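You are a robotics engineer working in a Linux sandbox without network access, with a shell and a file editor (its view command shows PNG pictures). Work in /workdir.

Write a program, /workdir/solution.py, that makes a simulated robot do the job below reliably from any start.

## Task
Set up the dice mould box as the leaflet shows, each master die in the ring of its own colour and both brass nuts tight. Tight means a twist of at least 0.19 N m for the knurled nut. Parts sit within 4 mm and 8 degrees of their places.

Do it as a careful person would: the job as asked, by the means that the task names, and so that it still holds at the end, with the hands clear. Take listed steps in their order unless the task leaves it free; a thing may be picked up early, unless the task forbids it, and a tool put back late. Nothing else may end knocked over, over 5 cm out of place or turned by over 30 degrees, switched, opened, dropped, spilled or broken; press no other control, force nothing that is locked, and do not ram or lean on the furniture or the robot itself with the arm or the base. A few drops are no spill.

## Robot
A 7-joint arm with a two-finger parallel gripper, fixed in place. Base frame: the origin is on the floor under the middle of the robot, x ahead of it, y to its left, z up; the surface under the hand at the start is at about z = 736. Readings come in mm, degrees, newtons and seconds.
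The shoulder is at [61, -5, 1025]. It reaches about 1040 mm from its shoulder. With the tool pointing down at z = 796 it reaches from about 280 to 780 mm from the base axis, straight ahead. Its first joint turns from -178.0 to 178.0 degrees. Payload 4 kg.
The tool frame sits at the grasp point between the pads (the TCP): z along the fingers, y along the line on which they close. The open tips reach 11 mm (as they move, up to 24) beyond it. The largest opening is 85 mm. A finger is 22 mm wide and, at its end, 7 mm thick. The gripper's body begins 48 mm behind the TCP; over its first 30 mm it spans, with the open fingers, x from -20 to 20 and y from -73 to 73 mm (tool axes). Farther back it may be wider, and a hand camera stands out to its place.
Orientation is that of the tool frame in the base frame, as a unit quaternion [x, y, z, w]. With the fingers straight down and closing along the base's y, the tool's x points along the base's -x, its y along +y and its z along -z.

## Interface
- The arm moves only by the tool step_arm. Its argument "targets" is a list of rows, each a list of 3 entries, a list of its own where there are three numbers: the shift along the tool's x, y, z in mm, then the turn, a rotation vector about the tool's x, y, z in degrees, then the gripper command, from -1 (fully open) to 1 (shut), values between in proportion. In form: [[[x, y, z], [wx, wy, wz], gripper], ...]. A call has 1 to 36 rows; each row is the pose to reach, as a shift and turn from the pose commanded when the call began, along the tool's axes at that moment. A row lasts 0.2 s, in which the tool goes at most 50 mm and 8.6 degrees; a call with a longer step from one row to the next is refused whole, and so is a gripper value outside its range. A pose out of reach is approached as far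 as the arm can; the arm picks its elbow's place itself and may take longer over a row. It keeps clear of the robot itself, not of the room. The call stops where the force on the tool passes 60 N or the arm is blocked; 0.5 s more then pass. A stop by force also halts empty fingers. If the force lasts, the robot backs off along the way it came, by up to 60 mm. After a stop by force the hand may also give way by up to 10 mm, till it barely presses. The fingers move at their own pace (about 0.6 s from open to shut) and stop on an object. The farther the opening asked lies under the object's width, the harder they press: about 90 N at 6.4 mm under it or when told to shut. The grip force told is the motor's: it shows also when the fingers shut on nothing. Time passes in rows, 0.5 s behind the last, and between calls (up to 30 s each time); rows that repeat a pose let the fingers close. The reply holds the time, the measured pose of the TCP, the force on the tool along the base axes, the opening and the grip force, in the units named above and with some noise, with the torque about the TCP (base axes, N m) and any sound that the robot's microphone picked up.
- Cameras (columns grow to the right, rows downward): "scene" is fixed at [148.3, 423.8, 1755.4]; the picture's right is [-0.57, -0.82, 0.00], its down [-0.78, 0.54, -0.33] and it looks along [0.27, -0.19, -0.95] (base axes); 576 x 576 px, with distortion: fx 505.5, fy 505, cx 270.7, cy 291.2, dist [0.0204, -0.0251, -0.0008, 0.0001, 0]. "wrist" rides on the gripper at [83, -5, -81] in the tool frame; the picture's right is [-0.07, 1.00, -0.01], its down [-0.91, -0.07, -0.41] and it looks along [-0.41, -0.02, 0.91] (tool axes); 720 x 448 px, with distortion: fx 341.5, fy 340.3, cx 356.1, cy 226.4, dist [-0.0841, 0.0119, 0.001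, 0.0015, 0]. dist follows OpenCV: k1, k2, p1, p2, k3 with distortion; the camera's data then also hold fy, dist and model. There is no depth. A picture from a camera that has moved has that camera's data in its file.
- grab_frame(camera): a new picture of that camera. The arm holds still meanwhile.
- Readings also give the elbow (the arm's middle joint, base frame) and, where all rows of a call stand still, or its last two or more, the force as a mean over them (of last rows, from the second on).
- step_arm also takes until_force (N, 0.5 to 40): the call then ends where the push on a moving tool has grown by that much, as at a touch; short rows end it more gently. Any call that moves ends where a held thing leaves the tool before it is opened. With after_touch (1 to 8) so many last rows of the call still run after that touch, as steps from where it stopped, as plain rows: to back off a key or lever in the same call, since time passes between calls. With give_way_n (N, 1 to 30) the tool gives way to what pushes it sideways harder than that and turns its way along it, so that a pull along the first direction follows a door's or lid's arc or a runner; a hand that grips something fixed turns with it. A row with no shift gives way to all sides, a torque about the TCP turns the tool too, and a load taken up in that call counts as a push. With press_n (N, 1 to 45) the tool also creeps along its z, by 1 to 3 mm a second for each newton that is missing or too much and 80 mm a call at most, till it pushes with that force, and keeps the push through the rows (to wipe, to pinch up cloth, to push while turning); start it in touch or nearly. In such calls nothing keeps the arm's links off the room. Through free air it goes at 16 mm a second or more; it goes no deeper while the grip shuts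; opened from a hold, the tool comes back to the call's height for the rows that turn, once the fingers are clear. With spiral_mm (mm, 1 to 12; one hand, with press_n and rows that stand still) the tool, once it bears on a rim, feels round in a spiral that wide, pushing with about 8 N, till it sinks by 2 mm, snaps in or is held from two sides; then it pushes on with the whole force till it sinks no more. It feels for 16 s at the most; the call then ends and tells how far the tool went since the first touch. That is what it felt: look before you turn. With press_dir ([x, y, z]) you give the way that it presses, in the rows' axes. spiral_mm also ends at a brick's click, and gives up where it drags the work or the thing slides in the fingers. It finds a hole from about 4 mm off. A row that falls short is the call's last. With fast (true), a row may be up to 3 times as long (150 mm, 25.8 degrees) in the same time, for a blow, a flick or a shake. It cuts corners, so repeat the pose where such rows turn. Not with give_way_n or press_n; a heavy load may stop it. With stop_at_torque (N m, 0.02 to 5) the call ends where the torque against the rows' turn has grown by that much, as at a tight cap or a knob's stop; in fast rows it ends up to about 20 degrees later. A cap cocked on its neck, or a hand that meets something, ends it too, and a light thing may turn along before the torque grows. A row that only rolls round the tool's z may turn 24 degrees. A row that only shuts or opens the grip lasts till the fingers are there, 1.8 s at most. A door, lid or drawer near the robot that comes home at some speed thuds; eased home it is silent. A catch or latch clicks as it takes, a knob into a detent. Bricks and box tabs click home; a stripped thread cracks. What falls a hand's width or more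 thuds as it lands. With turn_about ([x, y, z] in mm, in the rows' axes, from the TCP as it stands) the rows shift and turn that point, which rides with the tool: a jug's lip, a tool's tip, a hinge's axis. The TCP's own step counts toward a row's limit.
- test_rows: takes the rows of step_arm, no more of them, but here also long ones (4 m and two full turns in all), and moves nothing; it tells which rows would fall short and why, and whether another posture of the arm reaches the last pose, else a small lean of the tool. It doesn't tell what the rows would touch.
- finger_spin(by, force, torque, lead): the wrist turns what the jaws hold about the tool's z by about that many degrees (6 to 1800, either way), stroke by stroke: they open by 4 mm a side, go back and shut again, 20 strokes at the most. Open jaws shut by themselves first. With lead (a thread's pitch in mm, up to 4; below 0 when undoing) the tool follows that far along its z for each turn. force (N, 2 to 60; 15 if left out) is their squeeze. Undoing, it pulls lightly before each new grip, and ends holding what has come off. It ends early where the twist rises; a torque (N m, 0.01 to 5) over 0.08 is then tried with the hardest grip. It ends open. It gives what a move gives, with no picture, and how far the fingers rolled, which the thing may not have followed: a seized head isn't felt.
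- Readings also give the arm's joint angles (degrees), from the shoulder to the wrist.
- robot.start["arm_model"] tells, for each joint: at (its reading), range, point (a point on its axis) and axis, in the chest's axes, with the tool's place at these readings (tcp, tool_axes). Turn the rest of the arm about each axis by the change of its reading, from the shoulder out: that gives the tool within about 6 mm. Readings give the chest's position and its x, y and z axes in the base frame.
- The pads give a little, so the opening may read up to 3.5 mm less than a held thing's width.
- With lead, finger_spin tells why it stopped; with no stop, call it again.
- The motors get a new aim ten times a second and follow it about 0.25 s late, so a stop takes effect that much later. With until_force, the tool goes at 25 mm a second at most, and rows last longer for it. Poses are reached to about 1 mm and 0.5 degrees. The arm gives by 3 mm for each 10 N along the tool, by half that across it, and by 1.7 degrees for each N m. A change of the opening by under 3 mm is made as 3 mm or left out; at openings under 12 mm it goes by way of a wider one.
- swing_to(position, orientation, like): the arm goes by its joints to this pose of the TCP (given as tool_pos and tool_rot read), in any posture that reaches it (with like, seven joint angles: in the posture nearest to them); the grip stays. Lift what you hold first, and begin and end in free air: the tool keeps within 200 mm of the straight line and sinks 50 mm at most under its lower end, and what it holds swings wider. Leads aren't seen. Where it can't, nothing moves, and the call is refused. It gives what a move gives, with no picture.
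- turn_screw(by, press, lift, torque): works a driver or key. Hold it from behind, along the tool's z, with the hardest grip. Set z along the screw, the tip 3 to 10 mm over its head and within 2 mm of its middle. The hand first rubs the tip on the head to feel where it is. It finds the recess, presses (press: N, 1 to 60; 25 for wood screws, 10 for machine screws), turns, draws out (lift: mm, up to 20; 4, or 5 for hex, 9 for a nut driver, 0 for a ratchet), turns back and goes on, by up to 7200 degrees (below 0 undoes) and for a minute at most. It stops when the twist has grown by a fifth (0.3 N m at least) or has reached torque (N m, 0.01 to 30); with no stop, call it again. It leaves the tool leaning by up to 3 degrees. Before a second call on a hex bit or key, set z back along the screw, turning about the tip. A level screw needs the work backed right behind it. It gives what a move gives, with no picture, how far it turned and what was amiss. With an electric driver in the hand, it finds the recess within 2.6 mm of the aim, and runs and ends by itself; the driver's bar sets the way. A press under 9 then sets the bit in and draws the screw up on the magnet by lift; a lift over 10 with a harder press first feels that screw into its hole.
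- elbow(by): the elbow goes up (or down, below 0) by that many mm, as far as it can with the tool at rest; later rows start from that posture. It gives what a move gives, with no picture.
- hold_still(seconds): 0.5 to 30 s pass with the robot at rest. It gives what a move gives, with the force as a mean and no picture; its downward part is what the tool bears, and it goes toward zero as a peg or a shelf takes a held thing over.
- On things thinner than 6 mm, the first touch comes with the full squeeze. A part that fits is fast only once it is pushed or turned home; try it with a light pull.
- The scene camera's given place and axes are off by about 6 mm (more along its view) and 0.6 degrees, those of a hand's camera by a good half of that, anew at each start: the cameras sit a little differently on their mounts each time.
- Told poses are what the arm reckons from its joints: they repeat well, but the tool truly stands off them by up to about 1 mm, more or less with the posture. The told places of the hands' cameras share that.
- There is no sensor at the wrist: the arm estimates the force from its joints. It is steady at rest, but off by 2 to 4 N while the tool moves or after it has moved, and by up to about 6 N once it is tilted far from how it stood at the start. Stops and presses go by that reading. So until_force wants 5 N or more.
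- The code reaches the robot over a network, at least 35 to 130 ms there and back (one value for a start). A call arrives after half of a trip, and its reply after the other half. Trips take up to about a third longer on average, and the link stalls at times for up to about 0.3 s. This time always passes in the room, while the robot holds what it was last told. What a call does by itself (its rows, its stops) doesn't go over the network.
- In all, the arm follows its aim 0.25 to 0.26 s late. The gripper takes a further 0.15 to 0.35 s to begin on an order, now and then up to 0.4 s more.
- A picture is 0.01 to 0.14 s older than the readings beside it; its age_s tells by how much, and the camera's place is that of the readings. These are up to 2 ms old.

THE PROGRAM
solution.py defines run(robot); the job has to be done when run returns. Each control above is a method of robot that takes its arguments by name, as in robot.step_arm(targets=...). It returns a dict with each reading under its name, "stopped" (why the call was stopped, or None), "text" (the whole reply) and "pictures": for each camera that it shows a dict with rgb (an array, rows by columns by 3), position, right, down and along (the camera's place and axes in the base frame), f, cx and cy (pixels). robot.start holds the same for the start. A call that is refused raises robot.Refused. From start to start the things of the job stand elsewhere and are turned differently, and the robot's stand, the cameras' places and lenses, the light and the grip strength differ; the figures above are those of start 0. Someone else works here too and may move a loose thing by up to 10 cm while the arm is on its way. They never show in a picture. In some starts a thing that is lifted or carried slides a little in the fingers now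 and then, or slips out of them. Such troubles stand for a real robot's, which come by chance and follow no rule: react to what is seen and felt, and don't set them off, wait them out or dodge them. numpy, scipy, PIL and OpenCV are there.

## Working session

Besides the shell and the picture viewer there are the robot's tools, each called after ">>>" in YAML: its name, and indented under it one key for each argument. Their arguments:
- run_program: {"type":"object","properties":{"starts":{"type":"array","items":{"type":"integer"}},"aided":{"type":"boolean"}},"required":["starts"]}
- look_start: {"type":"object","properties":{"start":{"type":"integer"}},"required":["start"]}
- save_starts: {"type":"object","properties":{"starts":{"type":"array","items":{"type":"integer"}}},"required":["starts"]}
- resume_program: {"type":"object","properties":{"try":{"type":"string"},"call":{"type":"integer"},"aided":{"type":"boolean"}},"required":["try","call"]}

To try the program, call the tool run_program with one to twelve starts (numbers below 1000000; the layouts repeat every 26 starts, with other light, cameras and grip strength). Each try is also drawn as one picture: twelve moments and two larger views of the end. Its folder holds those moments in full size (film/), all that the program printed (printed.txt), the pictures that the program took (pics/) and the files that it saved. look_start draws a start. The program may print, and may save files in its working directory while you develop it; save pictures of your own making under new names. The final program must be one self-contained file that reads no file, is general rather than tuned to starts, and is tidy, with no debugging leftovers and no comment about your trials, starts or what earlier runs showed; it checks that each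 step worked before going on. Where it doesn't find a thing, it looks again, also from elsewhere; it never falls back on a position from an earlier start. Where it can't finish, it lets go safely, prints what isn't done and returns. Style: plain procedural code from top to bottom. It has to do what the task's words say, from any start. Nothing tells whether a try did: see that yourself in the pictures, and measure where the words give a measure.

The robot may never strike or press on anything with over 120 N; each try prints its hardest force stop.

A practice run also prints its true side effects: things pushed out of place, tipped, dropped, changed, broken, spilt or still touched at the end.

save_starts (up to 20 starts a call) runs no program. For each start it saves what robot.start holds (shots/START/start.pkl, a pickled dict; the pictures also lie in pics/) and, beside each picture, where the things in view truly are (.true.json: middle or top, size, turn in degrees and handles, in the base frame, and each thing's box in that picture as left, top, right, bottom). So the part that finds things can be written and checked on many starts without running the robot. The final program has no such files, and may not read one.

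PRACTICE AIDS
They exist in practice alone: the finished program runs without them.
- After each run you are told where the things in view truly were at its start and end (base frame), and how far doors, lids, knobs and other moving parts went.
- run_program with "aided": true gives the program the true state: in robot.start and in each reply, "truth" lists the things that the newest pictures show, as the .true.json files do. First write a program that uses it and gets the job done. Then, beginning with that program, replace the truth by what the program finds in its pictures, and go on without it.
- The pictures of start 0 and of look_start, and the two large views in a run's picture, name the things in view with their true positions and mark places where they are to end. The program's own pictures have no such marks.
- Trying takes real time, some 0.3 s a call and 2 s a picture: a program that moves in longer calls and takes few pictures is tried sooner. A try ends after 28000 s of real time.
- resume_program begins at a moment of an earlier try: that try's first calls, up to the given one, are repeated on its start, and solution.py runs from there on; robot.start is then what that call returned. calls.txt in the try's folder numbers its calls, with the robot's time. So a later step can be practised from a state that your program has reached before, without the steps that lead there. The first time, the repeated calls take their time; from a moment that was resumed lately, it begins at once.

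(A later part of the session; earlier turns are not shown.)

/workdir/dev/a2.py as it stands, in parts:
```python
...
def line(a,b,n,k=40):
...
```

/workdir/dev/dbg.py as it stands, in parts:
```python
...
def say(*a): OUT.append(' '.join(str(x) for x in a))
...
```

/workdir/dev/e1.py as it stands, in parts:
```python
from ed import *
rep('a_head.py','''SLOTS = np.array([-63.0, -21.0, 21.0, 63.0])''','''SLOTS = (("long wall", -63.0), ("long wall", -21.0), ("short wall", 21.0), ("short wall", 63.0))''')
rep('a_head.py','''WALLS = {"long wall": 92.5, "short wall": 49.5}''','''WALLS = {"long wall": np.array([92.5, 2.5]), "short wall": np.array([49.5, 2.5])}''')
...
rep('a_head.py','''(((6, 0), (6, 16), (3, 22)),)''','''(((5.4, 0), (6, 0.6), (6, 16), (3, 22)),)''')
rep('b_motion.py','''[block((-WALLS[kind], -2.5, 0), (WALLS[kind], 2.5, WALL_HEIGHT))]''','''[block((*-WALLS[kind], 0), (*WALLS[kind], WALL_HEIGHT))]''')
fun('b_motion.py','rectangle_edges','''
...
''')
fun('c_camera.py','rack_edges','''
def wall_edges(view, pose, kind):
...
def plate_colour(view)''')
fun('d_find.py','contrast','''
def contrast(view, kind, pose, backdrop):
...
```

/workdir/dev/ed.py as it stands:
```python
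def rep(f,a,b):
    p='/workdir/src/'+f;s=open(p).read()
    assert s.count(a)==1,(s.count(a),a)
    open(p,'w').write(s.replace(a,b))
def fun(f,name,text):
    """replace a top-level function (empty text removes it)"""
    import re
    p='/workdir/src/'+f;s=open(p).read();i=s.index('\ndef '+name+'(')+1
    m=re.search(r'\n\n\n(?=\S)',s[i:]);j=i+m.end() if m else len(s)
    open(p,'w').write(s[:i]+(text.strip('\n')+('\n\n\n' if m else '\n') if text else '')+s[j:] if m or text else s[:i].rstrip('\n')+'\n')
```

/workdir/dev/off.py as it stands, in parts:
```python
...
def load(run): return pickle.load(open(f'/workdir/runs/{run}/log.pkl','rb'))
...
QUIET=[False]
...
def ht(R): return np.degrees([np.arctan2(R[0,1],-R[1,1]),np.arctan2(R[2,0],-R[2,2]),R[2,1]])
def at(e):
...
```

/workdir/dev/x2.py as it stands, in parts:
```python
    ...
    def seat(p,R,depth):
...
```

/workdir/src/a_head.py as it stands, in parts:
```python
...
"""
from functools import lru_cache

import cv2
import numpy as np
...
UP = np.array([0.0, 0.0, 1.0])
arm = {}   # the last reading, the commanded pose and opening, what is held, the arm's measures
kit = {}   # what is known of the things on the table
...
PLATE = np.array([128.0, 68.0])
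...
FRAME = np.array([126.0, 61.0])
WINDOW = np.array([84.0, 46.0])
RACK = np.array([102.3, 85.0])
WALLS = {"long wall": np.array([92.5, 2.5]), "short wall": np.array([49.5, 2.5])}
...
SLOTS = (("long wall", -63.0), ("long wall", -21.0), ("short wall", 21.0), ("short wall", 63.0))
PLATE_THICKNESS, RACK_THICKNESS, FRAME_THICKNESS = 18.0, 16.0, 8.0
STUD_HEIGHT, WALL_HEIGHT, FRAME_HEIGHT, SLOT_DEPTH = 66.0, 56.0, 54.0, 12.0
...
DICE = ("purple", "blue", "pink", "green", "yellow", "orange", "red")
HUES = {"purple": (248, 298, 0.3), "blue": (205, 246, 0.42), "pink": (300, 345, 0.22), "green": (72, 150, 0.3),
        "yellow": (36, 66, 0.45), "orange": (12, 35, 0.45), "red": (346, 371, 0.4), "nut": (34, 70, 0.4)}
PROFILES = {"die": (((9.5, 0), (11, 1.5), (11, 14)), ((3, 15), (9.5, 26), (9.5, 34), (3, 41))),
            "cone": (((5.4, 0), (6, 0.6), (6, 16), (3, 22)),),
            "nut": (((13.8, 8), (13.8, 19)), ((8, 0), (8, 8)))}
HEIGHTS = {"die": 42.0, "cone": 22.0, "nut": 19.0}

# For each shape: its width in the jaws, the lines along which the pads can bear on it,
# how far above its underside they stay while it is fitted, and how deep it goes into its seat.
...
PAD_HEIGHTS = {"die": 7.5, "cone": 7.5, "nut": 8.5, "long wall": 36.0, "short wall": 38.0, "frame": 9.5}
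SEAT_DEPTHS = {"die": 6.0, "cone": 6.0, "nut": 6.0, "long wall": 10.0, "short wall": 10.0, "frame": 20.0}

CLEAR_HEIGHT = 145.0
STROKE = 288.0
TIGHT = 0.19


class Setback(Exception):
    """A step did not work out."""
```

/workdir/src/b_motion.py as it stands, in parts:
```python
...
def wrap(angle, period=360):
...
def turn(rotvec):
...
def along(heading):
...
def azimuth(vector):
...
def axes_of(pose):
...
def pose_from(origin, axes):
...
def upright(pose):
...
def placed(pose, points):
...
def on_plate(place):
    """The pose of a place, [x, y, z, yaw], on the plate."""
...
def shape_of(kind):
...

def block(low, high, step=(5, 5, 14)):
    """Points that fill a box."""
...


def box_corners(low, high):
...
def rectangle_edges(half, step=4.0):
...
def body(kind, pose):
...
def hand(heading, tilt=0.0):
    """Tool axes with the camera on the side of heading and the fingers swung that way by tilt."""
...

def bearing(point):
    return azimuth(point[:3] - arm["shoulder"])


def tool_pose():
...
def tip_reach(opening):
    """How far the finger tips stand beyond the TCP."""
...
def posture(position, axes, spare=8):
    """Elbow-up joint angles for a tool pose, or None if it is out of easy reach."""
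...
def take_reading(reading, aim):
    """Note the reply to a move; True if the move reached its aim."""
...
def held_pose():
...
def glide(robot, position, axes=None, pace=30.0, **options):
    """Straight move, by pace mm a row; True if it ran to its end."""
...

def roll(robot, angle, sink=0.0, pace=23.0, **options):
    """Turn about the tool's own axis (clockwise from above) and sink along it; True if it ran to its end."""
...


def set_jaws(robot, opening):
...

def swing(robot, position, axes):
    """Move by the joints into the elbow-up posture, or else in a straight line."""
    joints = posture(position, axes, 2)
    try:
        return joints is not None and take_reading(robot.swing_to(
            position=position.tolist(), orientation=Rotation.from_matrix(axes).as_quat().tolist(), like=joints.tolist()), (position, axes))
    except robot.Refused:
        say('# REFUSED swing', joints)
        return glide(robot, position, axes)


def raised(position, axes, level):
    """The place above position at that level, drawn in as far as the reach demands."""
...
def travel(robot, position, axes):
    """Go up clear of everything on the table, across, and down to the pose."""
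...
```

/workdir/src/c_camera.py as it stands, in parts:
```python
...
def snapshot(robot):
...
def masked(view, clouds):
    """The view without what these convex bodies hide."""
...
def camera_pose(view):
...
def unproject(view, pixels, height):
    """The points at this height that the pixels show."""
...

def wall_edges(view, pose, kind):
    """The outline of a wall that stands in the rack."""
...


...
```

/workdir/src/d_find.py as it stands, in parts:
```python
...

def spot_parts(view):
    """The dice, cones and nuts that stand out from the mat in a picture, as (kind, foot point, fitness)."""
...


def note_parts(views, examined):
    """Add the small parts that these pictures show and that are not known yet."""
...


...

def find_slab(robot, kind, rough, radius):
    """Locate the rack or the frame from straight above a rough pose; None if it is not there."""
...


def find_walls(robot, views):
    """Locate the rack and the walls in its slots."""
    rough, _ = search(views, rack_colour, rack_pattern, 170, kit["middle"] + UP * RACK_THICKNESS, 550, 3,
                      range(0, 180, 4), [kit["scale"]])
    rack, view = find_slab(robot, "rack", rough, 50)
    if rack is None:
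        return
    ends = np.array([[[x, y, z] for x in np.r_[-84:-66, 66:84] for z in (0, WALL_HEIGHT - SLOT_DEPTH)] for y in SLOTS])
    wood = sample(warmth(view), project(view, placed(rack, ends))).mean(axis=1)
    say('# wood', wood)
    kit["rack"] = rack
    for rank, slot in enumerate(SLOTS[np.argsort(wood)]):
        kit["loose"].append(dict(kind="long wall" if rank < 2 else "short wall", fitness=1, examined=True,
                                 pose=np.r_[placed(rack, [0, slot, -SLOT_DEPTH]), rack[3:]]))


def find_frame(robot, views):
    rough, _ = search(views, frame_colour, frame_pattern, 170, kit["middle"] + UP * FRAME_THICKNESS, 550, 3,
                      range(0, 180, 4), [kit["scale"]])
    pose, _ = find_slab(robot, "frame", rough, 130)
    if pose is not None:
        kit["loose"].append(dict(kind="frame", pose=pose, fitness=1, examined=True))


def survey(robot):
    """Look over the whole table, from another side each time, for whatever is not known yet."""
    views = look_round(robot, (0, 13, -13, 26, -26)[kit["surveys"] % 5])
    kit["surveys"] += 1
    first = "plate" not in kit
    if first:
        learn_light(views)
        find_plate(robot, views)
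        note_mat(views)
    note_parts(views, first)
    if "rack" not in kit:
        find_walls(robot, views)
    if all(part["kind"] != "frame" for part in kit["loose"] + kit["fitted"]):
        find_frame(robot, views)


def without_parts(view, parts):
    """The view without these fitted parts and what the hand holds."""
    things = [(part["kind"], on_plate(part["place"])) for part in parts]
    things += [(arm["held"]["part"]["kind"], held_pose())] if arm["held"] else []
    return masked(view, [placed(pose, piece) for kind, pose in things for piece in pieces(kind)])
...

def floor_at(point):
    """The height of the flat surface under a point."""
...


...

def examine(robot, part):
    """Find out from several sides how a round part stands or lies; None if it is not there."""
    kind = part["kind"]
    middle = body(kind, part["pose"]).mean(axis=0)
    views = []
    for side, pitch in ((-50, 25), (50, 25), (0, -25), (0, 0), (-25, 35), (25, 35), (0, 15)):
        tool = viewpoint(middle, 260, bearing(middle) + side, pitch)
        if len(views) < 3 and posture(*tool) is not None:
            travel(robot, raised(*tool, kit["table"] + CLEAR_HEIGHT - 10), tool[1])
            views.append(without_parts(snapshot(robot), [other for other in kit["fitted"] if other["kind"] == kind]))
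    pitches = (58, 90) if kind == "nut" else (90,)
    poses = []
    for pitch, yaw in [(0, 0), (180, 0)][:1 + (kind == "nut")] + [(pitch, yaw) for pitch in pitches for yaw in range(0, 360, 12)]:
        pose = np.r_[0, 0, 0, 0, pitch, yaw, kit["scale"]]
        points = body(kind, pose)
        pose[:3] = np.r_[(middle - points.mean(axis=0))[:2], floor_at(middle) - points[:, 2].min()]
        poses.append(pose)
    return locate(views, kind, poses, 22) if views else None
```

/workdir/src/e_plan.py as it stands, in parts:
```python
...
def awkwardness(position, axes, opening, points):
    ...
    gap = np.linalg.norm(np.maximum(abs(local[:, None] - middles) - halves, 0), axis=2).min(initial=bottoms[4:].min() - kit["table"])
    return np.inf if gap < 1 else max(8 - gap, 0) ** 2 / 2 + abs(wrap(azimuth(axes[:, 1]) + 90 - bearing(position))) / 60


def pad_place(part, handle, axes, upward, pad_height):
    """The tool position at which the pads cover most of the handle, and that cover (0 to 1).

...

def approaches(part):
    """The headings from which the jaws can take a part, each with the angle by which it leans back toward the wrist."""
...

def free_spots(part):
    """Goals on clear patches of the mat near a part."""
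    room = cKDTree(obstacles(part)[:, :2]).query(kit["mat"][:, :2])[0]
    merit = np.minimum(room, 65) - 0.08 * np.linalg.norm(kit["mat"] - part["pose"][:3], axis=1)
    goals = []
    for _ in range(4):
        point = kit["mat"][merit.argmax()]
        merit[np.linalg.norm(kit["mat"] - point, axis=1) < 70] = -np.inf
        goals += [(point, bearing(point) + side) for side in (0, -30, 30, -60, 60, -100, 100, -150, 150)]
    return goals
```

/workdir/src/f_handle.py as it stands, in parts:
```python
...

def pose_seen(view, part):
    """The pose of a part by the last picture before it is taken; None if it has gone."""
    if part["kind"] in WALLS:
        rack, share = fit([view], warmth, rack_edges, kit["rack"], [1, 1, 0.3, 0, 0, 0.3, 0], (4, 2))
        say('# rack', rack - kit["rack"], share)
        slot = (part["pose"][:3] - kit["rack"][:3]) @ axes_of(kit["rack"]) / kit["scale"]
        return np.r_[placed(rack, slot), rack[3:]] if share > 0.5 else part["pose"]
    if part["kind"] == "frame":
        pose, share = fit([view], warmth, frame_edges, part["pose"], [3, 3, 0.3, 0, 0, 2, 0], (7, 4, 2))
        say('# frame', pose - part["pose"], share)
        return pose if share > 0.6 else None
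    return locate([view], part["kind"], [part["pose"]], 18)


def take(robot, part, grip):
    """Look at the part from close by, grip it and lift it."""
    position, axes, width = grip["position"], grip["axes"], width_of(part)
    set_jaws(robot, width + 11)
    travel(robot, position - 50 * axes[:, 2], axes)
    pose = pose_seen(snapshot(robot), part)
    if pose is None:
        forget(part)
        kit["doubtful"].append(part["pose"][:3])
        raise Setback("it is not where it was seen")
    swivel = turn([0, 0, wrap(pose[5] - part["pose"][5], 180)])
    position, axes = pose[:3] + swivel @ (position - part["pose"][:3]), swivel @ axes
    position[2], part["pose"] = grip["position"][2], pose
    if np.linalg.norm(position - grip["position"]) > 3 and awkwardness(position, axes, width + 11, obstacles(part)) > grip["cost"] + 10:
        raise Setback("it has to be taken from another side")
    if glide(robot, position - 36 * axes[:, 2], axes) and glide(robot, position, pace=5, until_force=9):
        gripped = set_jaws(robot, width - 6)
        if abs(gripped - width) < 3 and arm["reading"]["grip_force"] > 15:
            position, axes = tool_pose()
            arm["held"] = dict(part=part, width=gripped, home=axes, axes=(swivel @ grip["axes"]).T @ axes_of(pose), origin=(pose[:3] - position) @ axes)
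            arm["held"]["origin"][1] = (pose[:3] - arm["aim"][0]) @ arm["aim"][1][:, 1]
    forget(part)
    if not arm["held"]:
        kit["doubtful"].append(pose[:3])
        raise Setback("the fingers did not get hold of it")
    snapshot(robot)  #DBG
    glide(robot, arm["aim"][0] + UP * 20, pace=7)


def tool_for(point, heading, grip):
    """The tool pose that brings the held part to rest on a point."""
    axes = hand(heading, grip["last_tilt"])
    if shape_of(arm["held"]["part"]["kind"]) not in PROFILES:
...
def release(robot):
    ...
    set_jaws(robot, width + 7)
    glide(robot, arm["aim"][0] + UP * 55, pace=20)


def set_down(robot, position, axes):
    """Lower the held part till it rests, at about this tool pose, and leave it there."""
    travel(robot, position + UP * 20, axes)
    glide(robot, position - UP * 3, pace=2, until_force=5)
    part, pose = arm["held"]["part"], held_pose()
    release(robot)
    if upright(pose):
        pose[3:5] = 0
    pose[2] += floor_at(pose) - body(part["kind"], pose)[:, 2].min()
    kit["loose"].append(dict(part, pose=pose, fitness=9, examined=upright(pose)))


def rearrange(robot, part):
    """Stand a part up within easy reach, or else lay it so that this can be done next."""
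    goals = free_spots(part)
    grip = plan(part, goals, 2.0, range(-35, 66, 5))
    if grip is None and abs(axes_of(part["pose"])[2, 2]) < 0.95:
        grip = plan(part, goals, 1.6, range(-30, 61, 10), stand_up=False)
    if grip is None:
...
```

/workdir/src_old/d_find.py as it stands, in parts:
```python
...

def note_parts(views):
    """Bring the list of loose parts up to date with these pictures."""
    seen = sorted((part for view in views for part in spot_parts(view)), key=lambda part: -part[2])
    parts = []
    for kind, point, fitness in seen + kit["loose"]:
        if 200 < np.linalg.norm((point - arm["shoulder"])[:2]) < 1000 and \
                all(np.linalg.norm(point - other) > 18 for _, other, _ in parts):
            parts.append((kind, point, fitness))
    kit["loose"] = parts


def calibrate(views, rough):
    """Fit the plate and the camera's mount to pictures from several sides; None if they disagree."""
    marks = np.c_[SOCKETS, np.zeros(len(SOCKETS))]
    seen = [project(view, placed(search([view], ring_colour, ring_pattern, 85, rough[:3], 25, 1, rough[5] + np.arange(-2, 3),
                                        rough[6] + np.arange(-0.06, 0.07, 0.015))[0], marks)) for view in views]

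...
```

View /workdir/runs/020_start105/film.png

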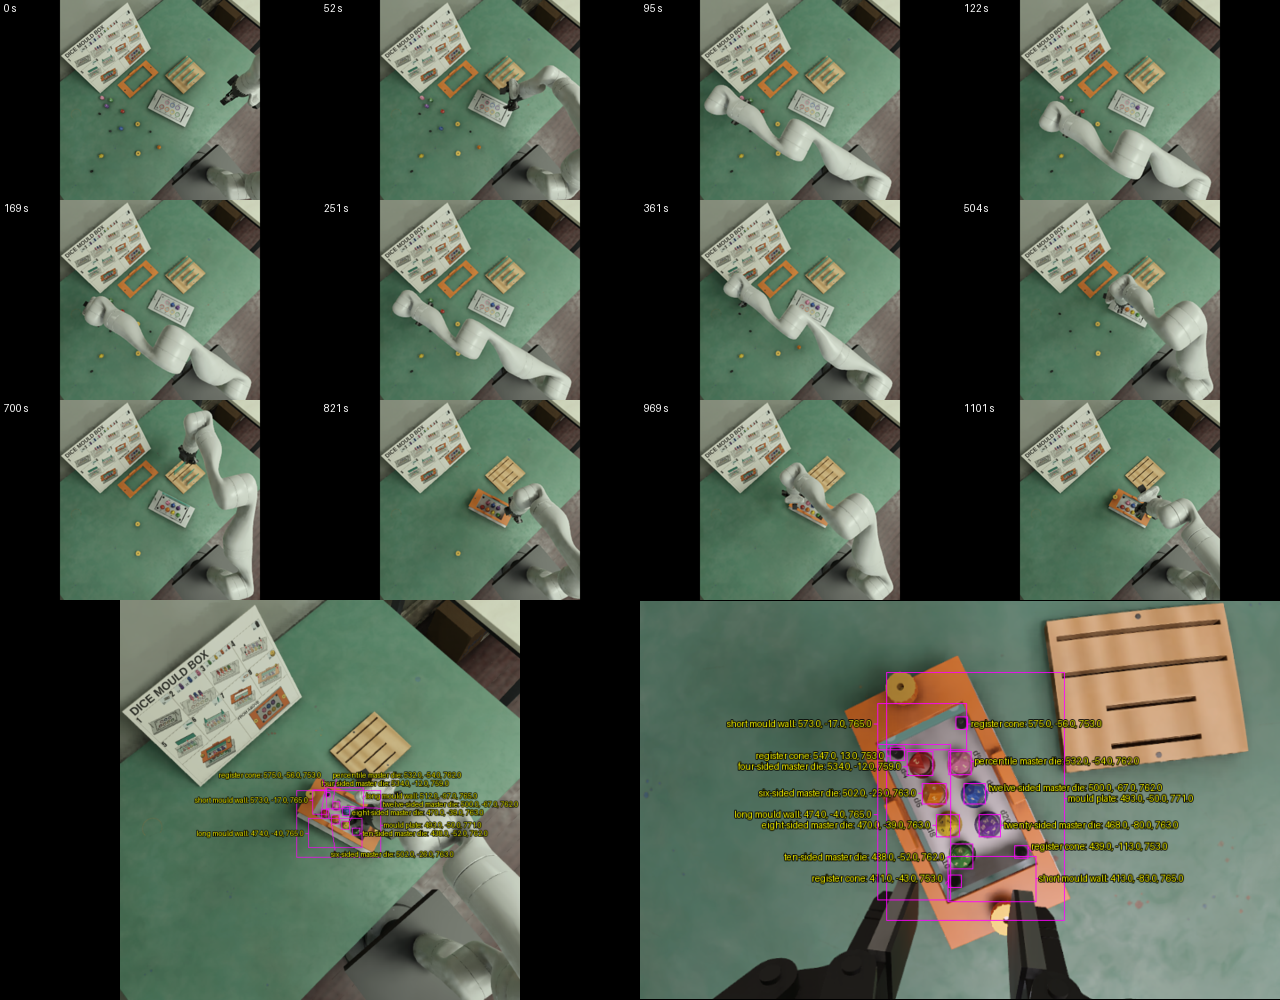

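```bash
cd /workdir && cp -r src src_bak1 && cat dev/x5.py | head -40; cat > dev/e2.py <<'EOF'
from ed import *
# ---- head
rep('a_head.py','''HEIGHTS = {"die": 42.0, "cone": 22.0, "nut": 19.0}
''','''HEIGHTS = {"purple": 43.0, "blue": 41.7, "pink": 40.5, "green": 40.5, "yellow": 42.5, "orange": 44.0, "red": 34.5,
           "cone": 22.0, "nut": 19.0}
LOOKALIKES = ("yellow", "nut")
''')
s=open('/workdir/src/a_head.py').read()
i=s.index('# For each shape');j=s.index('SEAT_DEPTHS =')
s=s[:i]+'''# For each shape: its width in the jaws, the lines along which the pads can bear on it, how far to the side of these
# they may go, how far above its underside they stay while it is fitted, and how deep it goes into its seat.
WIDTHS = {"die": 22.0, "cone": 12.0, "nut": 26.5, "long wall": 5.0, "short wall": 5.0, "frame": 12.0}
HANDLES = {"die": [((0, 0, 0), (0, 0, 14))], "cone": [((0, 0, 0), (0, 0, 16))], "nut": [((0, 0, 8), (0, 0, 18.5))],
           "long wall": [((0, 0, 36), (0, 0, 56))], "short wall": [((0, 0, 36), (0, 0, 56))],
           "frame": [((0, y, 0), (0, y, 12)) for y in (-54, 54)]}
SHIFTS = {"die": (0,), "cone": (0,), "nut": (0,), "long wall": (14, 0, -14), "short wall": (19, -19), "frame": (0,)}
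PAD_HEIGHTS = {"die": 5.0, "cone": 5.0, "nut": 8.5, "long wall": 36.0, "short wall": 38.0, "frame": 9.5}
'''+s[j:]
s=s.replace('''CLEAR_HEIGHT = 145.0
STROKE = 288.0
TIGHT = 0.19
''','''SHORTFALL = 2.8        # a part that is this near to the bottom of its seat is surely in it
CLEAR_HEIGHT = 145.0   # the tool travels this far above the table
STROKE = 288.0         # one turn of the wrist
TIGHT = 0.19           # N m
''')
open('/workdir/src/a_head.py','w').write(s)

# ---- motion
fun('b_motion.py','swing','''
def swing(robot, position, axes):
    """Move by the joints into the elbow-up posture, or else in a straight line."""
    joints = posture(position, axes, 2)
    if joints is not None:
        with suppress(robot.Refused):
            return take_reading(robot.swing_to(position=position.tolist(), like=joints.tolist(),
                                               orientation=Rotation.from_matrix(axes).as_quat().tolist()), (position, axes))
    say('# REFUSED swing', joints)
    return glide(robot, position, axes)
''')
rep('a_head.py','from functools import','from contextlib import suppress\nfrom functools import')
rep('b_motion.py','''def roll(robot,''','''def lower(robot, height, force, pace):
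    """Go straight down to this height or till the tool meets something; returns the height that it got to."""
    position, axes = arm["aim"]
    glide(robot, np.r_[position[:2], height], pace=pace, until_force=force)
    arm["aim"] = np.r_[position[:2], arm["aim"][0][2]], axes
    return tool_pose()[0][2]


def lift(robot, by, pace=20.0):
    glide(robot, arm["aim"][0] + UP * by, pace=pace)


def roll(robot,''')
rep('b_motion.py','''def bearing(point):''','''def heading_of(axes):
    return azimuth(axes[:, 1]) + 90


def bearing(point):''')
rep('b_motion.py','''def block(low,''','''def lookalikes(kind):
    return LOOKALIKES if kind in LOOKALIKES else (kind,)


def block(low,''')
# ---- camera
fun('c_camera.py','wall_edges','''
def wall_edges(kind):
    return rectangle_edges(WALLS[kind]) + [0, 0, WALL_HEIGHT, 0, 0, 0]
''')
# ---- find
fun('d_find.py','find_slab','')
fun('d_find.py','find_walls','''
def find_walls(robot, views):
    """Locate the rack by the tops of the walls in its slots."""
    scale = kit["scale"]
    rough, _ = search(views, rack_colour, rack_pattern, 170, kit["middle"] + UP * RACK_THICKNESS * scale, 550, 3, range(0, 180, 4), [scale])
    view = look_at(robot, rough[:3], 330)
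    tops, _ = search([view], wall_colour, wall_top_pattern, 130, placed(rough, UP * (WALL_HEIGHT - SLOT_DEPTH)), 50, 1.5,
                     rough[5] + np.add.outer(range(0, 360, 90), np.arange(-9, 10, 1.5)).ravel(), [scale])
    tops, share = fit([view], coolness, wall_top_edges, tops, [3, 3, 0.3, 0, 0, 2, 0])
    say('# rack', tops, share)
    if share > 0.5:
        kit["rack"] = np.r_[placed(tops, UP * (SLOT_DEPTH - WALL_HEIGHT)), tops[3:]]
        kit["loose"] += [dict(kind=kind, pose=np.r_[placed(tops, [0, slot, -WALL_HEIGHT]), tops[3:]], fitness=1, examined=True)
                         for kind, slot in SLOTS]
''')
fun('d_find.py','find_frame','''
def find_frame(robot, views):
    scale = kit["scale"]
    pose, _ = search(views, frame_colour, frame_pattern, 170, kit["middle"] + UP * FRAME_THICKNESS * scale, 550, 3, range(0, 180, 4), [scale])
    view = look_at(robot, pose[:3], 330)
    pose, _ = search([view], frame_colour, frame_pattern, 160, pose[:3], 130, 3, range(0, 180, 3), [scale])
    pose, _ = search([view], frame_colour, frame_pattern, 160, pose[:3], 8, 1, pose[5] + np.arange(-3, 4), [scale])
    pose, share = fit([view], warmth, frame_edges, pose, [3, 3, 0.3, 0, 0, 2, 0], (6, 3, 2))
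    say('# frame', pose, share)
    if share > 0.5:
        kit["loose"].append(dict(kind="frame", pose=pose, fitness=1, examined=True))
''')
EOF
cd dev && python3 e2.py && cat ds.py
```

```text
def roll(robot, angle, sink=0.0, pace=23.0, **options):
    position, axes = arm["aim"]
    parts = np.linspace(0, 1, int(abs(angle) / pace) + 2)[1:]
    rows = [[[0, 0, sink * part], [0, 0, angle * part], 1 - arm["opening"] / 42.5] for part in parts.tolist()]
    arm["reading"] = robot.step_arm(targets=rows, **options)
    arrived = not arm["reading"]["stopped"]
    arm["aim"] = (position + axes[:, 2] * sink, axes @ turn([0, 0, angle])) if arrived else tool_pose()
    return arrived
def run(robot):
    restore(robot);s=kit['scale']
    def replate(v):
        pl,share=fit([v],greyness,plate_edges,kit['plate'],[3,3,.5,0,0,1,0],(6,3,2));say('plate',(pl-kit['plate'])[[0,1,2,5]],round(share,2));return pl

    arm['aim']=tool_pose()
    def tr():
        r=robot.grab_frame(camera='wrist');T=r['truth'];T=T['things'] if isinstance(T,dict) else T
        return [(t['name'][-5:],t['yaw'],t['tilt'],t['centre'][2]) for t in T if t['name'][-3:] in('nut','ate','ame')]
    def creep(n,lim,step):
        set_jaws(robot,0);say('# grip',arm['reading']['gripper_width'],tr())
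        for i in range(n):
            roll(robot,step);r=arm['reading'];say('#',round(ht(tool_pose()[1])[0]),r['torque'][2],r['gripper_width'],tr() if i%2 else '')
            if r['torque'][2]>lim:break
        a=arm['reading']['torque'][2];say('# later',robot.hold_still(seconds=2)['torque'][2],tr());set_jaws(robot,33);say('# twist',a-arm['reading']['torque'][2],tr())
    set_jaws(robot,0);roll(robot,170,.5)
    creep(20,.28,8);creep(10,.33,3);creep(10,.36,3)
    set_jaws(robot,36)
    pl=replate(snapshot(robot));T=placed(pl,np.r_[STUDS[0],0]);T[2]=831
    travel(robot,T,hand(bearing(T)+100));creep(14,.28,8);creep(6,.3,3)
    set_jaws(robot,42);glide(robot,arm['aim'][0]+UP*60);replate(snapshot(robot))
# collects hover / gripped / over-seat pictures of round parts into one small file
from off import *
D=[]
for r in sys.argv[1:]:
    L=load(r);n=int(r.split('start')[1])
    for i,e in enumerate(L[:-2]):
        if e[0].endswith('take') and e[3]['held'] and shape_of(e[3]['held']['part']['kind']) in PROFILES:
            D.append((n,i,L[i-1],e,L[i+1] if L[i+1][3]['held'] and L[i+1][0]=='' else None, L[i+2] if L[i+1][3]['held'] and L[i+2][0]=='' and not L[i+2][3]['held'] else None))
pickle.dump(D,open('/workdir/dev/ds.pkl','wb'));print(len(D))
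```

```bash
cd /workdir && cat > dev/e3.py <<'EOF'
from ed import *
fun('d_find.py','spot_parts','''
def spot_parts(view, colours, ground, grain):
    """The round parts of these colours that stand out from the ground in a picture; lines under grain pixels are ignored."""
    eye, scale = camera_pose(view)[0], kit["scale"]
    clear = cv2.erode(view["open"], np.ones((5, 5), np.uint8), borderValue=0)
    parts = []
    for colour in colours:
        mask = (part_colour(view, colour) * view["open"] > 0.5).astype(np.uint8)
        mask = cv2.morphologyEx(mask, cv2.MORPH_OPEN, np.ones((grain, grain), np.uint8))
        mask = cv2.morphologyEx(mask, cv2.MORPH_CLOSE, np.ones((2 * grain - 1, 2 * grain - 1), np.uint8))
        for contour in cv2.findContours(mask, cv2.RETR_EXTERNAL, cv2.CHAIN_APPROX_NONE)[0]:
            if len(contour) < 10 or not clear[contour[:, 0, 1], contour[:, 0, 0]].all():
                continue
            blob = cv2.fillConvexPoly(np.zeros_like(mask), cv2.convexHull(contour), 1)
            points = unproject(view, np.argwhere(blob)[:, ::-1], kit["table"] + HEIGHTS[colour] * scale * 0.45)
            middle = points.mean(axis=0)
            sight = (middle - eye) / np.linalg.norm(middle - eye)
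            _, width, length = 4 * np.sqrt(abs(np.linalg.eigvalsh(np.cov(np.cross(points, sight).T)))) / scale
            kind = LOOKALIKES[int(width > 24.5)] if colour in LOOKALIKES else colour
            usual = WIDTHS[shape_of(kind)]
            border = cv2.dilate(blob, np.ones((13, 13), np.uint8)) > cv2.dilate(blob, np.ones((5, 5), np.uint8))
            apart = ground[border].mean()
            if 0.65 * usual < width < 1.35 * usual and length < usual + HEIGHTS[kind] and apart > 0.55 and \\
                    200 < np.linalg.norm((middle - arm["shoulder"])[:2]) < 1000:
                parts.append(dict(kind=kind, pose=pose_from(np.r_[middle[:2], kit["table"]], np.eye(3)), examined=False,
                                  fitness=apart - abs(width / usual - 1) - sight[2]))
    return parts


def middle_of(part):
    points = body(part["kind"], part["pose"])
    return (points.min(axis=0) + points.max(axis=0)) / 2


def distinct(parts, known):
    """The best sightings among these parts that are apart from each other and from the known ones."""
    kept = []
    for part in sorted(parts, key=lambda part: -part["fitness"]):
        if all(np.linalg.norm((part["pose"][:3] - middle_of(other))[:2]) > 18 for other in known + kept if other["kind"] != "frame"):
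            kept.append(part)
    return kept
''')
fun('d_find.py','note_parts','''
def note_parts(views):
    """Add the round parts that these pictures show on the mat and that are not known yet."""
    kit["loose"] += distinct([part for view in views for part in spot_parts(view, DICE + ("cone",), mat_colour(view), 3)], kit["loose"])


def strays(views, kind):
    """If a round part is missing, the things that look like it on or beside the plate, the rack, the frame or other parts."""
    loose, fitted = ([part for part in kit[state] if part["kind"] in lookalikes(kind)] for state in ("loose", "fitted"))
    if shape_of(kind) not in PROFILES or len(loose + fitted) >= sum(COUNTS[shape_of(other)] for other in lookalikes(kind)):
        return []
    things = [placed(pose, box_corners((*-half, (kit["table"] - pose[2]) / pose[6]), (*half, 0))) for pose, half, _ in slabs()]
    things += [body(part["kind"], part["pose"]) for part in kit["loose"]]
    return distinct([part for view in views for part in spot_parts(
        without_parts(view, fitted), [kind], np.maximum(mat_colour(view), 1 - 0.7 * masked(view, things)["open"]), 6)], loose)[:4]
''')
rep('a_head.py','LOOKALIKES =','COUNTS = {"die": 1, "cone": 4, "nut": 2}\nLOOKALIKES =')
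rep('a_head.py','"yellow": (36, 66, 0.45)','"yellow": (34, 70, 0.4)')
fun('d_find.py','survey','''
def survey(robot):
    """Look over the whole table, from another side each time, for whatever is not known yet; returns the pictures."""
    views = look_round(robot, (0, 13, -13, 26, -26)[kit["surveys"] % 5])
    kit["surveys"] += 1
    if "plate" not in kit:
        learn_light(views)
        find_plate(robot, views)
        note_mat(views)
        note_parts(views)
        for part in kit["loose"]:
            part["examined"] = part["kind"] not in LOOKALIKES
    else:
        note_parts(views)
    if "rack" not in kit:
        find_walls(robot, views)
    if all(part["kind"] != "frame" for part in kit["loose"] + kit["fitted"]):
        find_frame(robot, views)
    return views
''')
fun('d_find.py','floor_at','''
def slabs():
    """The flat things on the table, as the pose of the top face, its half sizes and those of its window."""
    found = [(kit["plate"], PLATE, (0, 0))] + ([(kit["rack"], RACK, (0, 0))] if "rack" in kit else [])
    found += [(part["pose"], FRAME, WINDOW) for part in kit["loose"] if part["kind"] == "frame"]
    return found + [(on_plate(part["place"]), FRAME, WINDOW) for part in kit["fitted"] if part["kind"] == "frame"]


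def floor_at(point):
    """The height of the flat surface under a point."""
    heights = [kit["table"]]
    for pose, outer, inner in slabs():
        x, y, _ = (point[:3] - pose[:3]) @ axes_of(pose) / pose[6]
        heights += [pose[2]] if within(x, y, outer) > within(x, y, inner) else []
    return max(heights)
''')
fun('d_find.py','locate','''
def locate(views, kind, guess, radius):
    """The exact pose of a round part that lies within radius of a guess; None if it does not."""
    rough, agreement = match_silhouette(views, kind, [guess], radius)
    backdrop = kit["mat_rgb"] if floor_at(rough) == kit["table"] else np.ones(3)
    leeway = 8 if abs(axes_of(rough)[2, 2]) < 0.95 else 0
    pose, share = fit(views, lambda view: contrast(view, kind, rough, backdrop),
                      lambda view, pose: round_edges(view, pose, kind), rough, [2, 2, 0.3 + leeway / 8, 0, leeway, leeway, 0], (6, 3, 2))
    say('# locate', kind, pose[:6], 'moved', (pose - guess)[:2], 'fit', (pose - rough)[:2], 'agree %.2f share %.2f' % (agreement, share))
    return pose if agreement > (0.35 if share > 0.5 else 0.55) else None


def resting_poses(kind, middle):
    """The poses in which a round part may have come to rest about this point."""
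    floors = {floor_at(middle + offset) for offset in block((-20, -20, 0), (20, 20, 0), (10, 10, 1))}
    pitches = [0, 58, 90, 180] if kind == "nut" else [0, 90]
    if floors != {kit["table"]}:
        pitches += [30, 70, 110, 135, 160]
    if kit["plate"][2] in floors:
        floors.add(kit["plate"][2] - SEAT_DEPTHS["die"] * kit["scale"])
    poses = []
    for pitch in pitches:
        for yaw in range(0, 360, 15) if pitch % 180 else [0]:
            attitude = [0, pitch, yaw, kit["scale"]]
            points = body(kind, np.r_[0, 0, 0, attitude])
            low, high = points.min(axis=0), points.max(axis=0)
            poses += [np.r_[(middle - (low + high) / 2)[:2], floor - low[2], attitude] for floor in floors]
    return poses


def forget(part):
    kit["loose"] = [other for other in kit["loose"] if other is not part]
''')
fun('d_find.py','examine','''
def examine(robot, part):
    """Find out from several sides what a round part is and how it stands or lies; forget it if it is not there."""
    forget(part)
    kinds, middle = lookalikes(part["kind"]), middle_of(part)
    views = []
    for side, pitch in ((-50, 25), (50, 25), (0, 0), (-25, 35), (25, 35), (0, 15), (0, -25), (-70, 0), (70, 0), (0, 45)):
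        position, axes = viewpoint(middle, 260, bearing(middle) + side, pitch)
        position = raised(position, axes, kit["table"] + CLEAR_HEIGHT - 10)
        if len(views) < 3 and posture(position, axes) is not None:
            travel(robot, position, axes)
            views.append(without_parts(snapshot(robot), [other for other in kit["fitted"] if other["kind"] in kinds]))
    if views:
        matches = {kind: match_silhouette(views, kind, resting_poses(kind, middle), 22) for kind in kinds}
        say('# examine', {kind: round(match[1], 2) for kind, match in matches.items()})
        kind = max(kinds, key=lambda kind: matches[kind][1])
        pose = locate(views, kind, matches[kind][0], 2)
        if pose is not None:
            part.update(kind=kind, pose=pose, examined=True)
            kit["loose"].append(part)
''')

# ---- plan
rep('e_plan.py','abs(wrap(azimuth(axes[:, 1]) + 90 - bearing(position)))','abs(wrap(heading_of(axes) - bearing(position)))')
fun('e_plan.py','width_of','')
fun('e_plan.py','pad_place','''
def pad_place(line, axes, limits):
    """The place of the finger tips at which the pads cover most of a line, and that cover (0 to 1).

    Each limit is a direction and the least height along it that the pads have to keep.
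    """
    offsets = block((-12, 0, -12), (12, 0, 12), (1, 1, 0.5))
    tips = line.mean(axis=0) + offsets @ axes.T
    local = (np.linspace(*line, 15) - tips[:, None]) @ axes
    cover = np.clip(np.minimum(11 - abs(local[..., 0]), -local[..., 2]), 0, 3).mean(axis=1) / 3 - 0.003 * abs(offsets[:, 0])
    for normal, least in limits:
        cover[tips @ normal - 11 * abs(axes[:, 0] @ normal) < least] = 0
    return tips[cover.argmax()], cover.max()
''')
fun('e_plan.py','approaches','''
def crosswise(part, righting=1.0):
    """The ways to take a part by its sides, as heading, the angle by which it is righted then, handle and width."""
    shape, pose = shape_of(part["kind"]), part["pose"]
    axis = axes_of(pose)[:, 2]
    if shape not in PROFILES:
        sides = [(pose[5] + side, 0) for side in (0, 180)]
    elif abs(axis[2]) > 0.95:
        sides = [(bearing(pose) + side, 0 if axis[2] > 0 else 90) for side in range(-150, 151, 15)]
    else:
        lean = np.degrees(np.arccos(axis[2]))
        sides = [(azimuth(axis) + 180, lean), (azimuth(axis), -lean)]
    return [(heading, lean * righting, handle, WIDTHS[shape]) for heading, lean in sides for handle in HANDLES[shape]]


def lengthwise(part):
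    """The ways to take a round part that lies on its side by its two ends."""
    axis, height = axes_of(part["pose"])[:, 2], HEIGHTS[part["kind"]]
    return [(azimuth(axis) + side, 0, ((0, 0, 0), (0, 0, height)), height) for side in (90, -90) if abs(axis[2]) < 0.4]
''')
fun('e_plan.py','plan','''
def grips(part, ways, tilts, pad_height, points):
    """The grips on a part that keep the hand clear of these points, best first."""
    pose, shape, cloud = part["pose"], shape_of(part["kind"]), body(part["kind"], part["pose"])
    floor = max(cloud[:, 2].min(), floor_at(middle_of(part)))
    shifts = SHIFTS[shape] if upright(pose) else (0, -3, 3, -6, 6)
    found = []
    for (heading, lean, handle, width), tilt, shift in product(ways, tilts, shifts):
        if -40 < tilt - lean < 72:
            axes, width = hand(heading, tilt), width * kit["scale"]
            upward = axes @ hand(0, tilt - lean)[2]
            underside = (cloud @ upward).min()
            tips, cover = pad_place(placed(pose, handle) + shift * along(heading), axes, [(UP, floor + 1.6), (upward, underside + pad_height)])
            position = tips - tip_reach(width) * axes[:, 2]
            cost = abs(tilt) / 8 + shifts.index(shift) + 1 / max(cover, 1e-3)
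            extra, opening = min((max(awkwardness(position - back * axes[:, 2], axes, width + slack, points) for back in (0, 50)) + penalty,
                                  width + slack) for slack, penalty in ((11, 0), (6, 12)))
            if cost + extra < 60:
                found.append(dict(cost=cost + extra, position=position, axes=axes, width=width, opening=opening,
                                  last_tilt=tilt - lean, rise=pose[:3] @ upward - underside))
    return sorted(found, key=lambda grip: grip["cost"])


def plan(part, ways, tilts, pad_height, goals):
    """The best way to take a part and to bring it to one of the goals; None if there is none.

    A goal is the point that the part is to rest on and the heading of the hand there.
    """
    points = obstacles(part)
    best = dict(cost=np.inf)
    for grip in grips(part, ways, tilts, pad_height, points)[:24]:
        origin = (part["pose"][:3] - grip["position"]) @ grip["axes"]
        for point, heading in goals if grip["cost"] + 2 < best["cost"] else []:
            axes = hand(heading, grip["last_tilt"])
            cost = grip["cost"] + awkwardness(point + UP * grip["rise"] - axes @ origin, axes, grip["width"] + 7, points)
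            if cost < best["cost"] - 0.01:
                best = dict(grip, cost=cost, point=point, heading=heading)
    say('# plan', part["kind"], *[np.round(v, 1) for k, v in best.items() if k in ('cost', 'opening', 'last_tilt', 'point', 'heading')], ht(best['axes']) if 'axes' in best else '')
    return best if "point" in best else None
''')
fun('e_plan.py','free_spots','''
def free_spots(part):
    """Clear patches of the mat near a part."""
    room = cKDTree(obstacles(part)[:, :2]).query(kit["mat"][:, :2])[0]
    merit = np.minimum(room, 80) - 0.08 * np.linalg.norm(kit["mat"] - part["pose"][:3], axis=1)
    spots = []
    for _ in range(4):
        spots.append(kit["mat"][merit.argmax()])
        merit[np.linalg.norm(kit["mat"] - spots[-1], axis=1) < 70] = -np.inf
    return spots


def plan_rearranging(part):
    """How to stand a part up within easy reach, or else to lay it across the arm so that this can be done next."""
    spots, any_side = free_spots(part), (0, -30, 30, -60, 60, -100, 100, -150, 150)
    choices = [(crosswise(part), any_side)]
    if not upright(part["pose"]):
        choices += [(crosswise(part, 0.88), any_side), (crosswise(part, 0), (-90, 90)), (lengthwise(part), (0,))]
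    for ways, sides in choices:
        grip = plan(part, ways, range(-35, 71, 5), 2.0, [(spot, bearing(spot) + side) for spot in spots for side in sides])
        if grip:
            return grip
    raise Setback("there is no room for the fingers")
''')
rep('a_head.py','from functools import lru_cache\n','from functools import lru_cache\nfrom itertools import product\n')

# ---- handle
fun('f_handle.py','forget','')
fun('f_handle.py','choose','''
def pick_out(robot, kind, views):
    """A loose part of this kind whose pose is known, or None."""
    known = sorted((part for part in kit["loose"] if part["kind"] in lookalikes(kind)), key=lambda part: (part["kind"] != kind, -part["fitness"]))
    for part in strays(views, kind) + known:
        if not part["examined"]:
            examine(robot, part)
        if part["examined"] and part["kind"] == kind:
            return part
    return None


def choose(robot, kind):
    """Find a loose part of this kind, looking first where something went amiss and then over the whole table."""
    views = []
    while kit["doubtful"]:
        views.append(look_at(robot, np.r_[kit["doubtful"].pop()[:2], kit["table"]], 380))
    note_parts(views)
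    part = pick_out(robot, kind, views) or pick_out(robot, kind, survey(robot))
    if not part:
        raise Setback("it was not found")
    return part
''')
fun('f_handle.py','pose_seen','''
def pose_seen(view, part):
    """The pose of a part by the last picture before it is taken; None if it has gone."""
    kind, guess = part["kind"], part["pose"]
    if kind in WALLS:
        pose, share = fit([view], coolness, lambda view, pose: wall_edges(kind), guess, [1, 1, 0, 0, 0, 0.5, 0])
        say('# wall', pose - guess, share)
        return pose if share > 0.5 else guess
    if kind == "frame":
        pose, share = fit([view], warmth, frame_edges, guess, [3, 3, 0.3, 0, 0, 2, 0], (7, 4, 2))
        say('# frame', pose - guess, share)
        return pose if share > 0.6 else None
    return locate([view], kind, guess, 18)
''')
fun('f_handle.py','take','''
def take(robot, part, grip):
    """Look at the part from close by, grip it and lift it."""
    position, axes = grip["position"], grip["axes"]
    set_jaws(robot, grip["opening"])
    travel(robot, position - 50 * axes[:, 2], axes)
    pose = pose_seen(snapshot(robot), part)
    if pose is None:
        forget(part)
        kit["doubtful"].append(part["pose"][:3])
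        raise Setback("it is not where it was seen")
    swivel = turn([0, 0, pose[5] - part["pose"][5]])
    position, axes = pose[:3] + swivel @ (position - part["pose"][:3]), swivel @ axes
    position[2], part["pose"] = grip["position"][2], pose
    if np.linalg.norm(position - grip["position"]) > 3 and awkwardness(position, axes, grip["opening"], obstacles(part)) > grip["cost"] + 10:
        raise Setback("it has to be taken from another side")
    glide(robot, position - 36 * axes[:, 2], axes)
    glide(robot, position, pace=5, until_force=9)
    if np.linalg.norm(arm["aim"][0] - position) < 2:
        width = set_jaws(robot, grip["width"] - 6)
        if -3 < width - grip["width"] < (3 if upright(pose) else 8) and arm["reading"]["grip_force"] > 15:
            reached, reached_axes = tool_pose()
            origin = (pose[:3] - reached) @ reached_axes
            origin[1] = (pose[:3] - position) @ axes[:, 1]
            arm["held"] = dict(part=part, width=width, home=axes, axes=axes.T @ axes_of(pose), origin=origin)
    if arm["held"] or part["kind"] not in WALLS:
        forget(part)
    if not arm["held"]:
        kit["doubtful"].append(pose[:3])
        raise Setback("the fingers did not get hold of it")
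    lift(robot, 20, pace=7)
''')
rep('f_handle.py','''    glide(robot, arm["aim"][0] + UP * 55, pace=20)''','''    lift(robot, 55)''')
fun('f_handle.py','set_down','''
def set_down(robot, position, axes):
    """Lower the held part till it rests, at about this tool pose, and leave it there."""
    travel(robot, position + UP * 20, axes)
    lower(robot, position[2] - 3, force=5, pace=2)
    part, pose = arm["held"]["part"], held_pose()
    release(robot)
    if upright(pose):
        pose[3:5] = 0
    pose[2] += (part["pose"][2] if part["kind"] in WALLS else kit["table"]) - body(part["kind"], pose)[:, 2].min()
    kit["loose"].append(dict(part, pose=pose, fitness=9, examined=shape_of(part["kind"]) not in PROFILES))
''')
fun('f_handle.py','rearrange','''
def rearrange(robot, part):
    grip = plan_rearranging(part)
    take(robot, part, grip)
    set_down(robot, *tool_for(grip["point"], grip["heading"], grip))
''')
EOF
cd dev && python3 e3.py && cat > t8.py <<'EOF'
from off import *
QUIET[0]=True
for n in (101,102,103,104,105,106,108,109):
    L=load(f'020_start{n}');out=[]
    for e in L:
        if e[0]=='' and e[3]['held'] and shape_of(e[3]['held']['part']['kind']) in PROFILES:
            view=at(e);kind=arm['held']['part']['kind'];guess=held_pose()
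            pose, share = fit([view], lambda view: contrast(view, kind, guess, np.ones(3)),
                          lambda view, pose: round_edges(view, pose, kind), guess, [3,3,0, 0, 0, 0, 0], (12,8, 4, 2))
            d=(pose-guess)[:3]@tool_pose()[1]
            out.append('%s %.1f %.1f (%.1f)'%(kind[0],d[0],d[1],share))
    print(n,*out)
EOF
python3 t8.py
```

```text
101 p 0.8 -0.3 (0.9) b 0.2 -0.3 (1.0) p -0.1 -0.5 (1.0) g -0.0 -0.4 (0.9) y 0.6 -0.3 (0.9) o 0.4 -0.2 (1.0)
102 p -0.5 -0.0 (0.9) b 0.6 -0.5 (1.0) p -0.1 -0.4 (0.9) p -0.2 -0.6 (0.9) g -0.6 -0.5 (1.0) y 0.1 -0.9 (1.1) o 0.5 -0.3 (0.9) r 0.5 0.0 (0.8) c -0.5 -0.2 (0.7) c 0.2 -0.3 (0.7) c -0.2 -0.3 (0.8) c -0.9 -0.7 (0.7) n -1.4 0.4 (0.2) n -0.9 -0.4 (0.3)
103 p 0.4 0.3 (0.9) b 0.2 0.1 (0.9) p 0.8 0.0 (0.9) g 1.1 -0.3 (1.0) y 0.3 0.2 (0.9)
104 p 0.5 0.8 (0.9) b 0.7 0.9 (0.9) p 0.3 1.0 (0.9) g 0.9 1.3 (0.9) y 0.3 1.0 (0.9) o 0.3 1.2 (0.8) r 5.9 1.0 (0.8) c -0.1 1.2 (0.7) c 0.6 1.5 (0.7) c 0.7 1.4 (0.6) c 0.9 1.5 (0.4) c 0.2 1.3 (0.8)
105 p 0.4 -0.0 (1.0) b -0.6 0.2 (0.9) p 0.4 0.1 (1.1) g 0.3 0.3 (1.0) y -0.1 0.3 (0.9) o -0.3 0.2 (1.0) r -0.1 0.1 (1.0) c -0.2 0.3 (0.7) c -0.6 0.6 (0.7) c -0.1 -0.5 (0.7) c -0.8 0.5 (0.7) n -0.3 1.0 (0.2) n 1.6 0.7 (0.2)
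106 p 0.1 0.4 (1.0) b 0.2 0.4 (0.9)
108 p -0.3 0.1 (0.9) b 2.3 -0.2 (0.9)
109 p -0.0 0.4 (0.9) b 0.1 0.2 (1.0) p -0.5 0.1 (0.9) g -0.5 0.7 (0.8)
```

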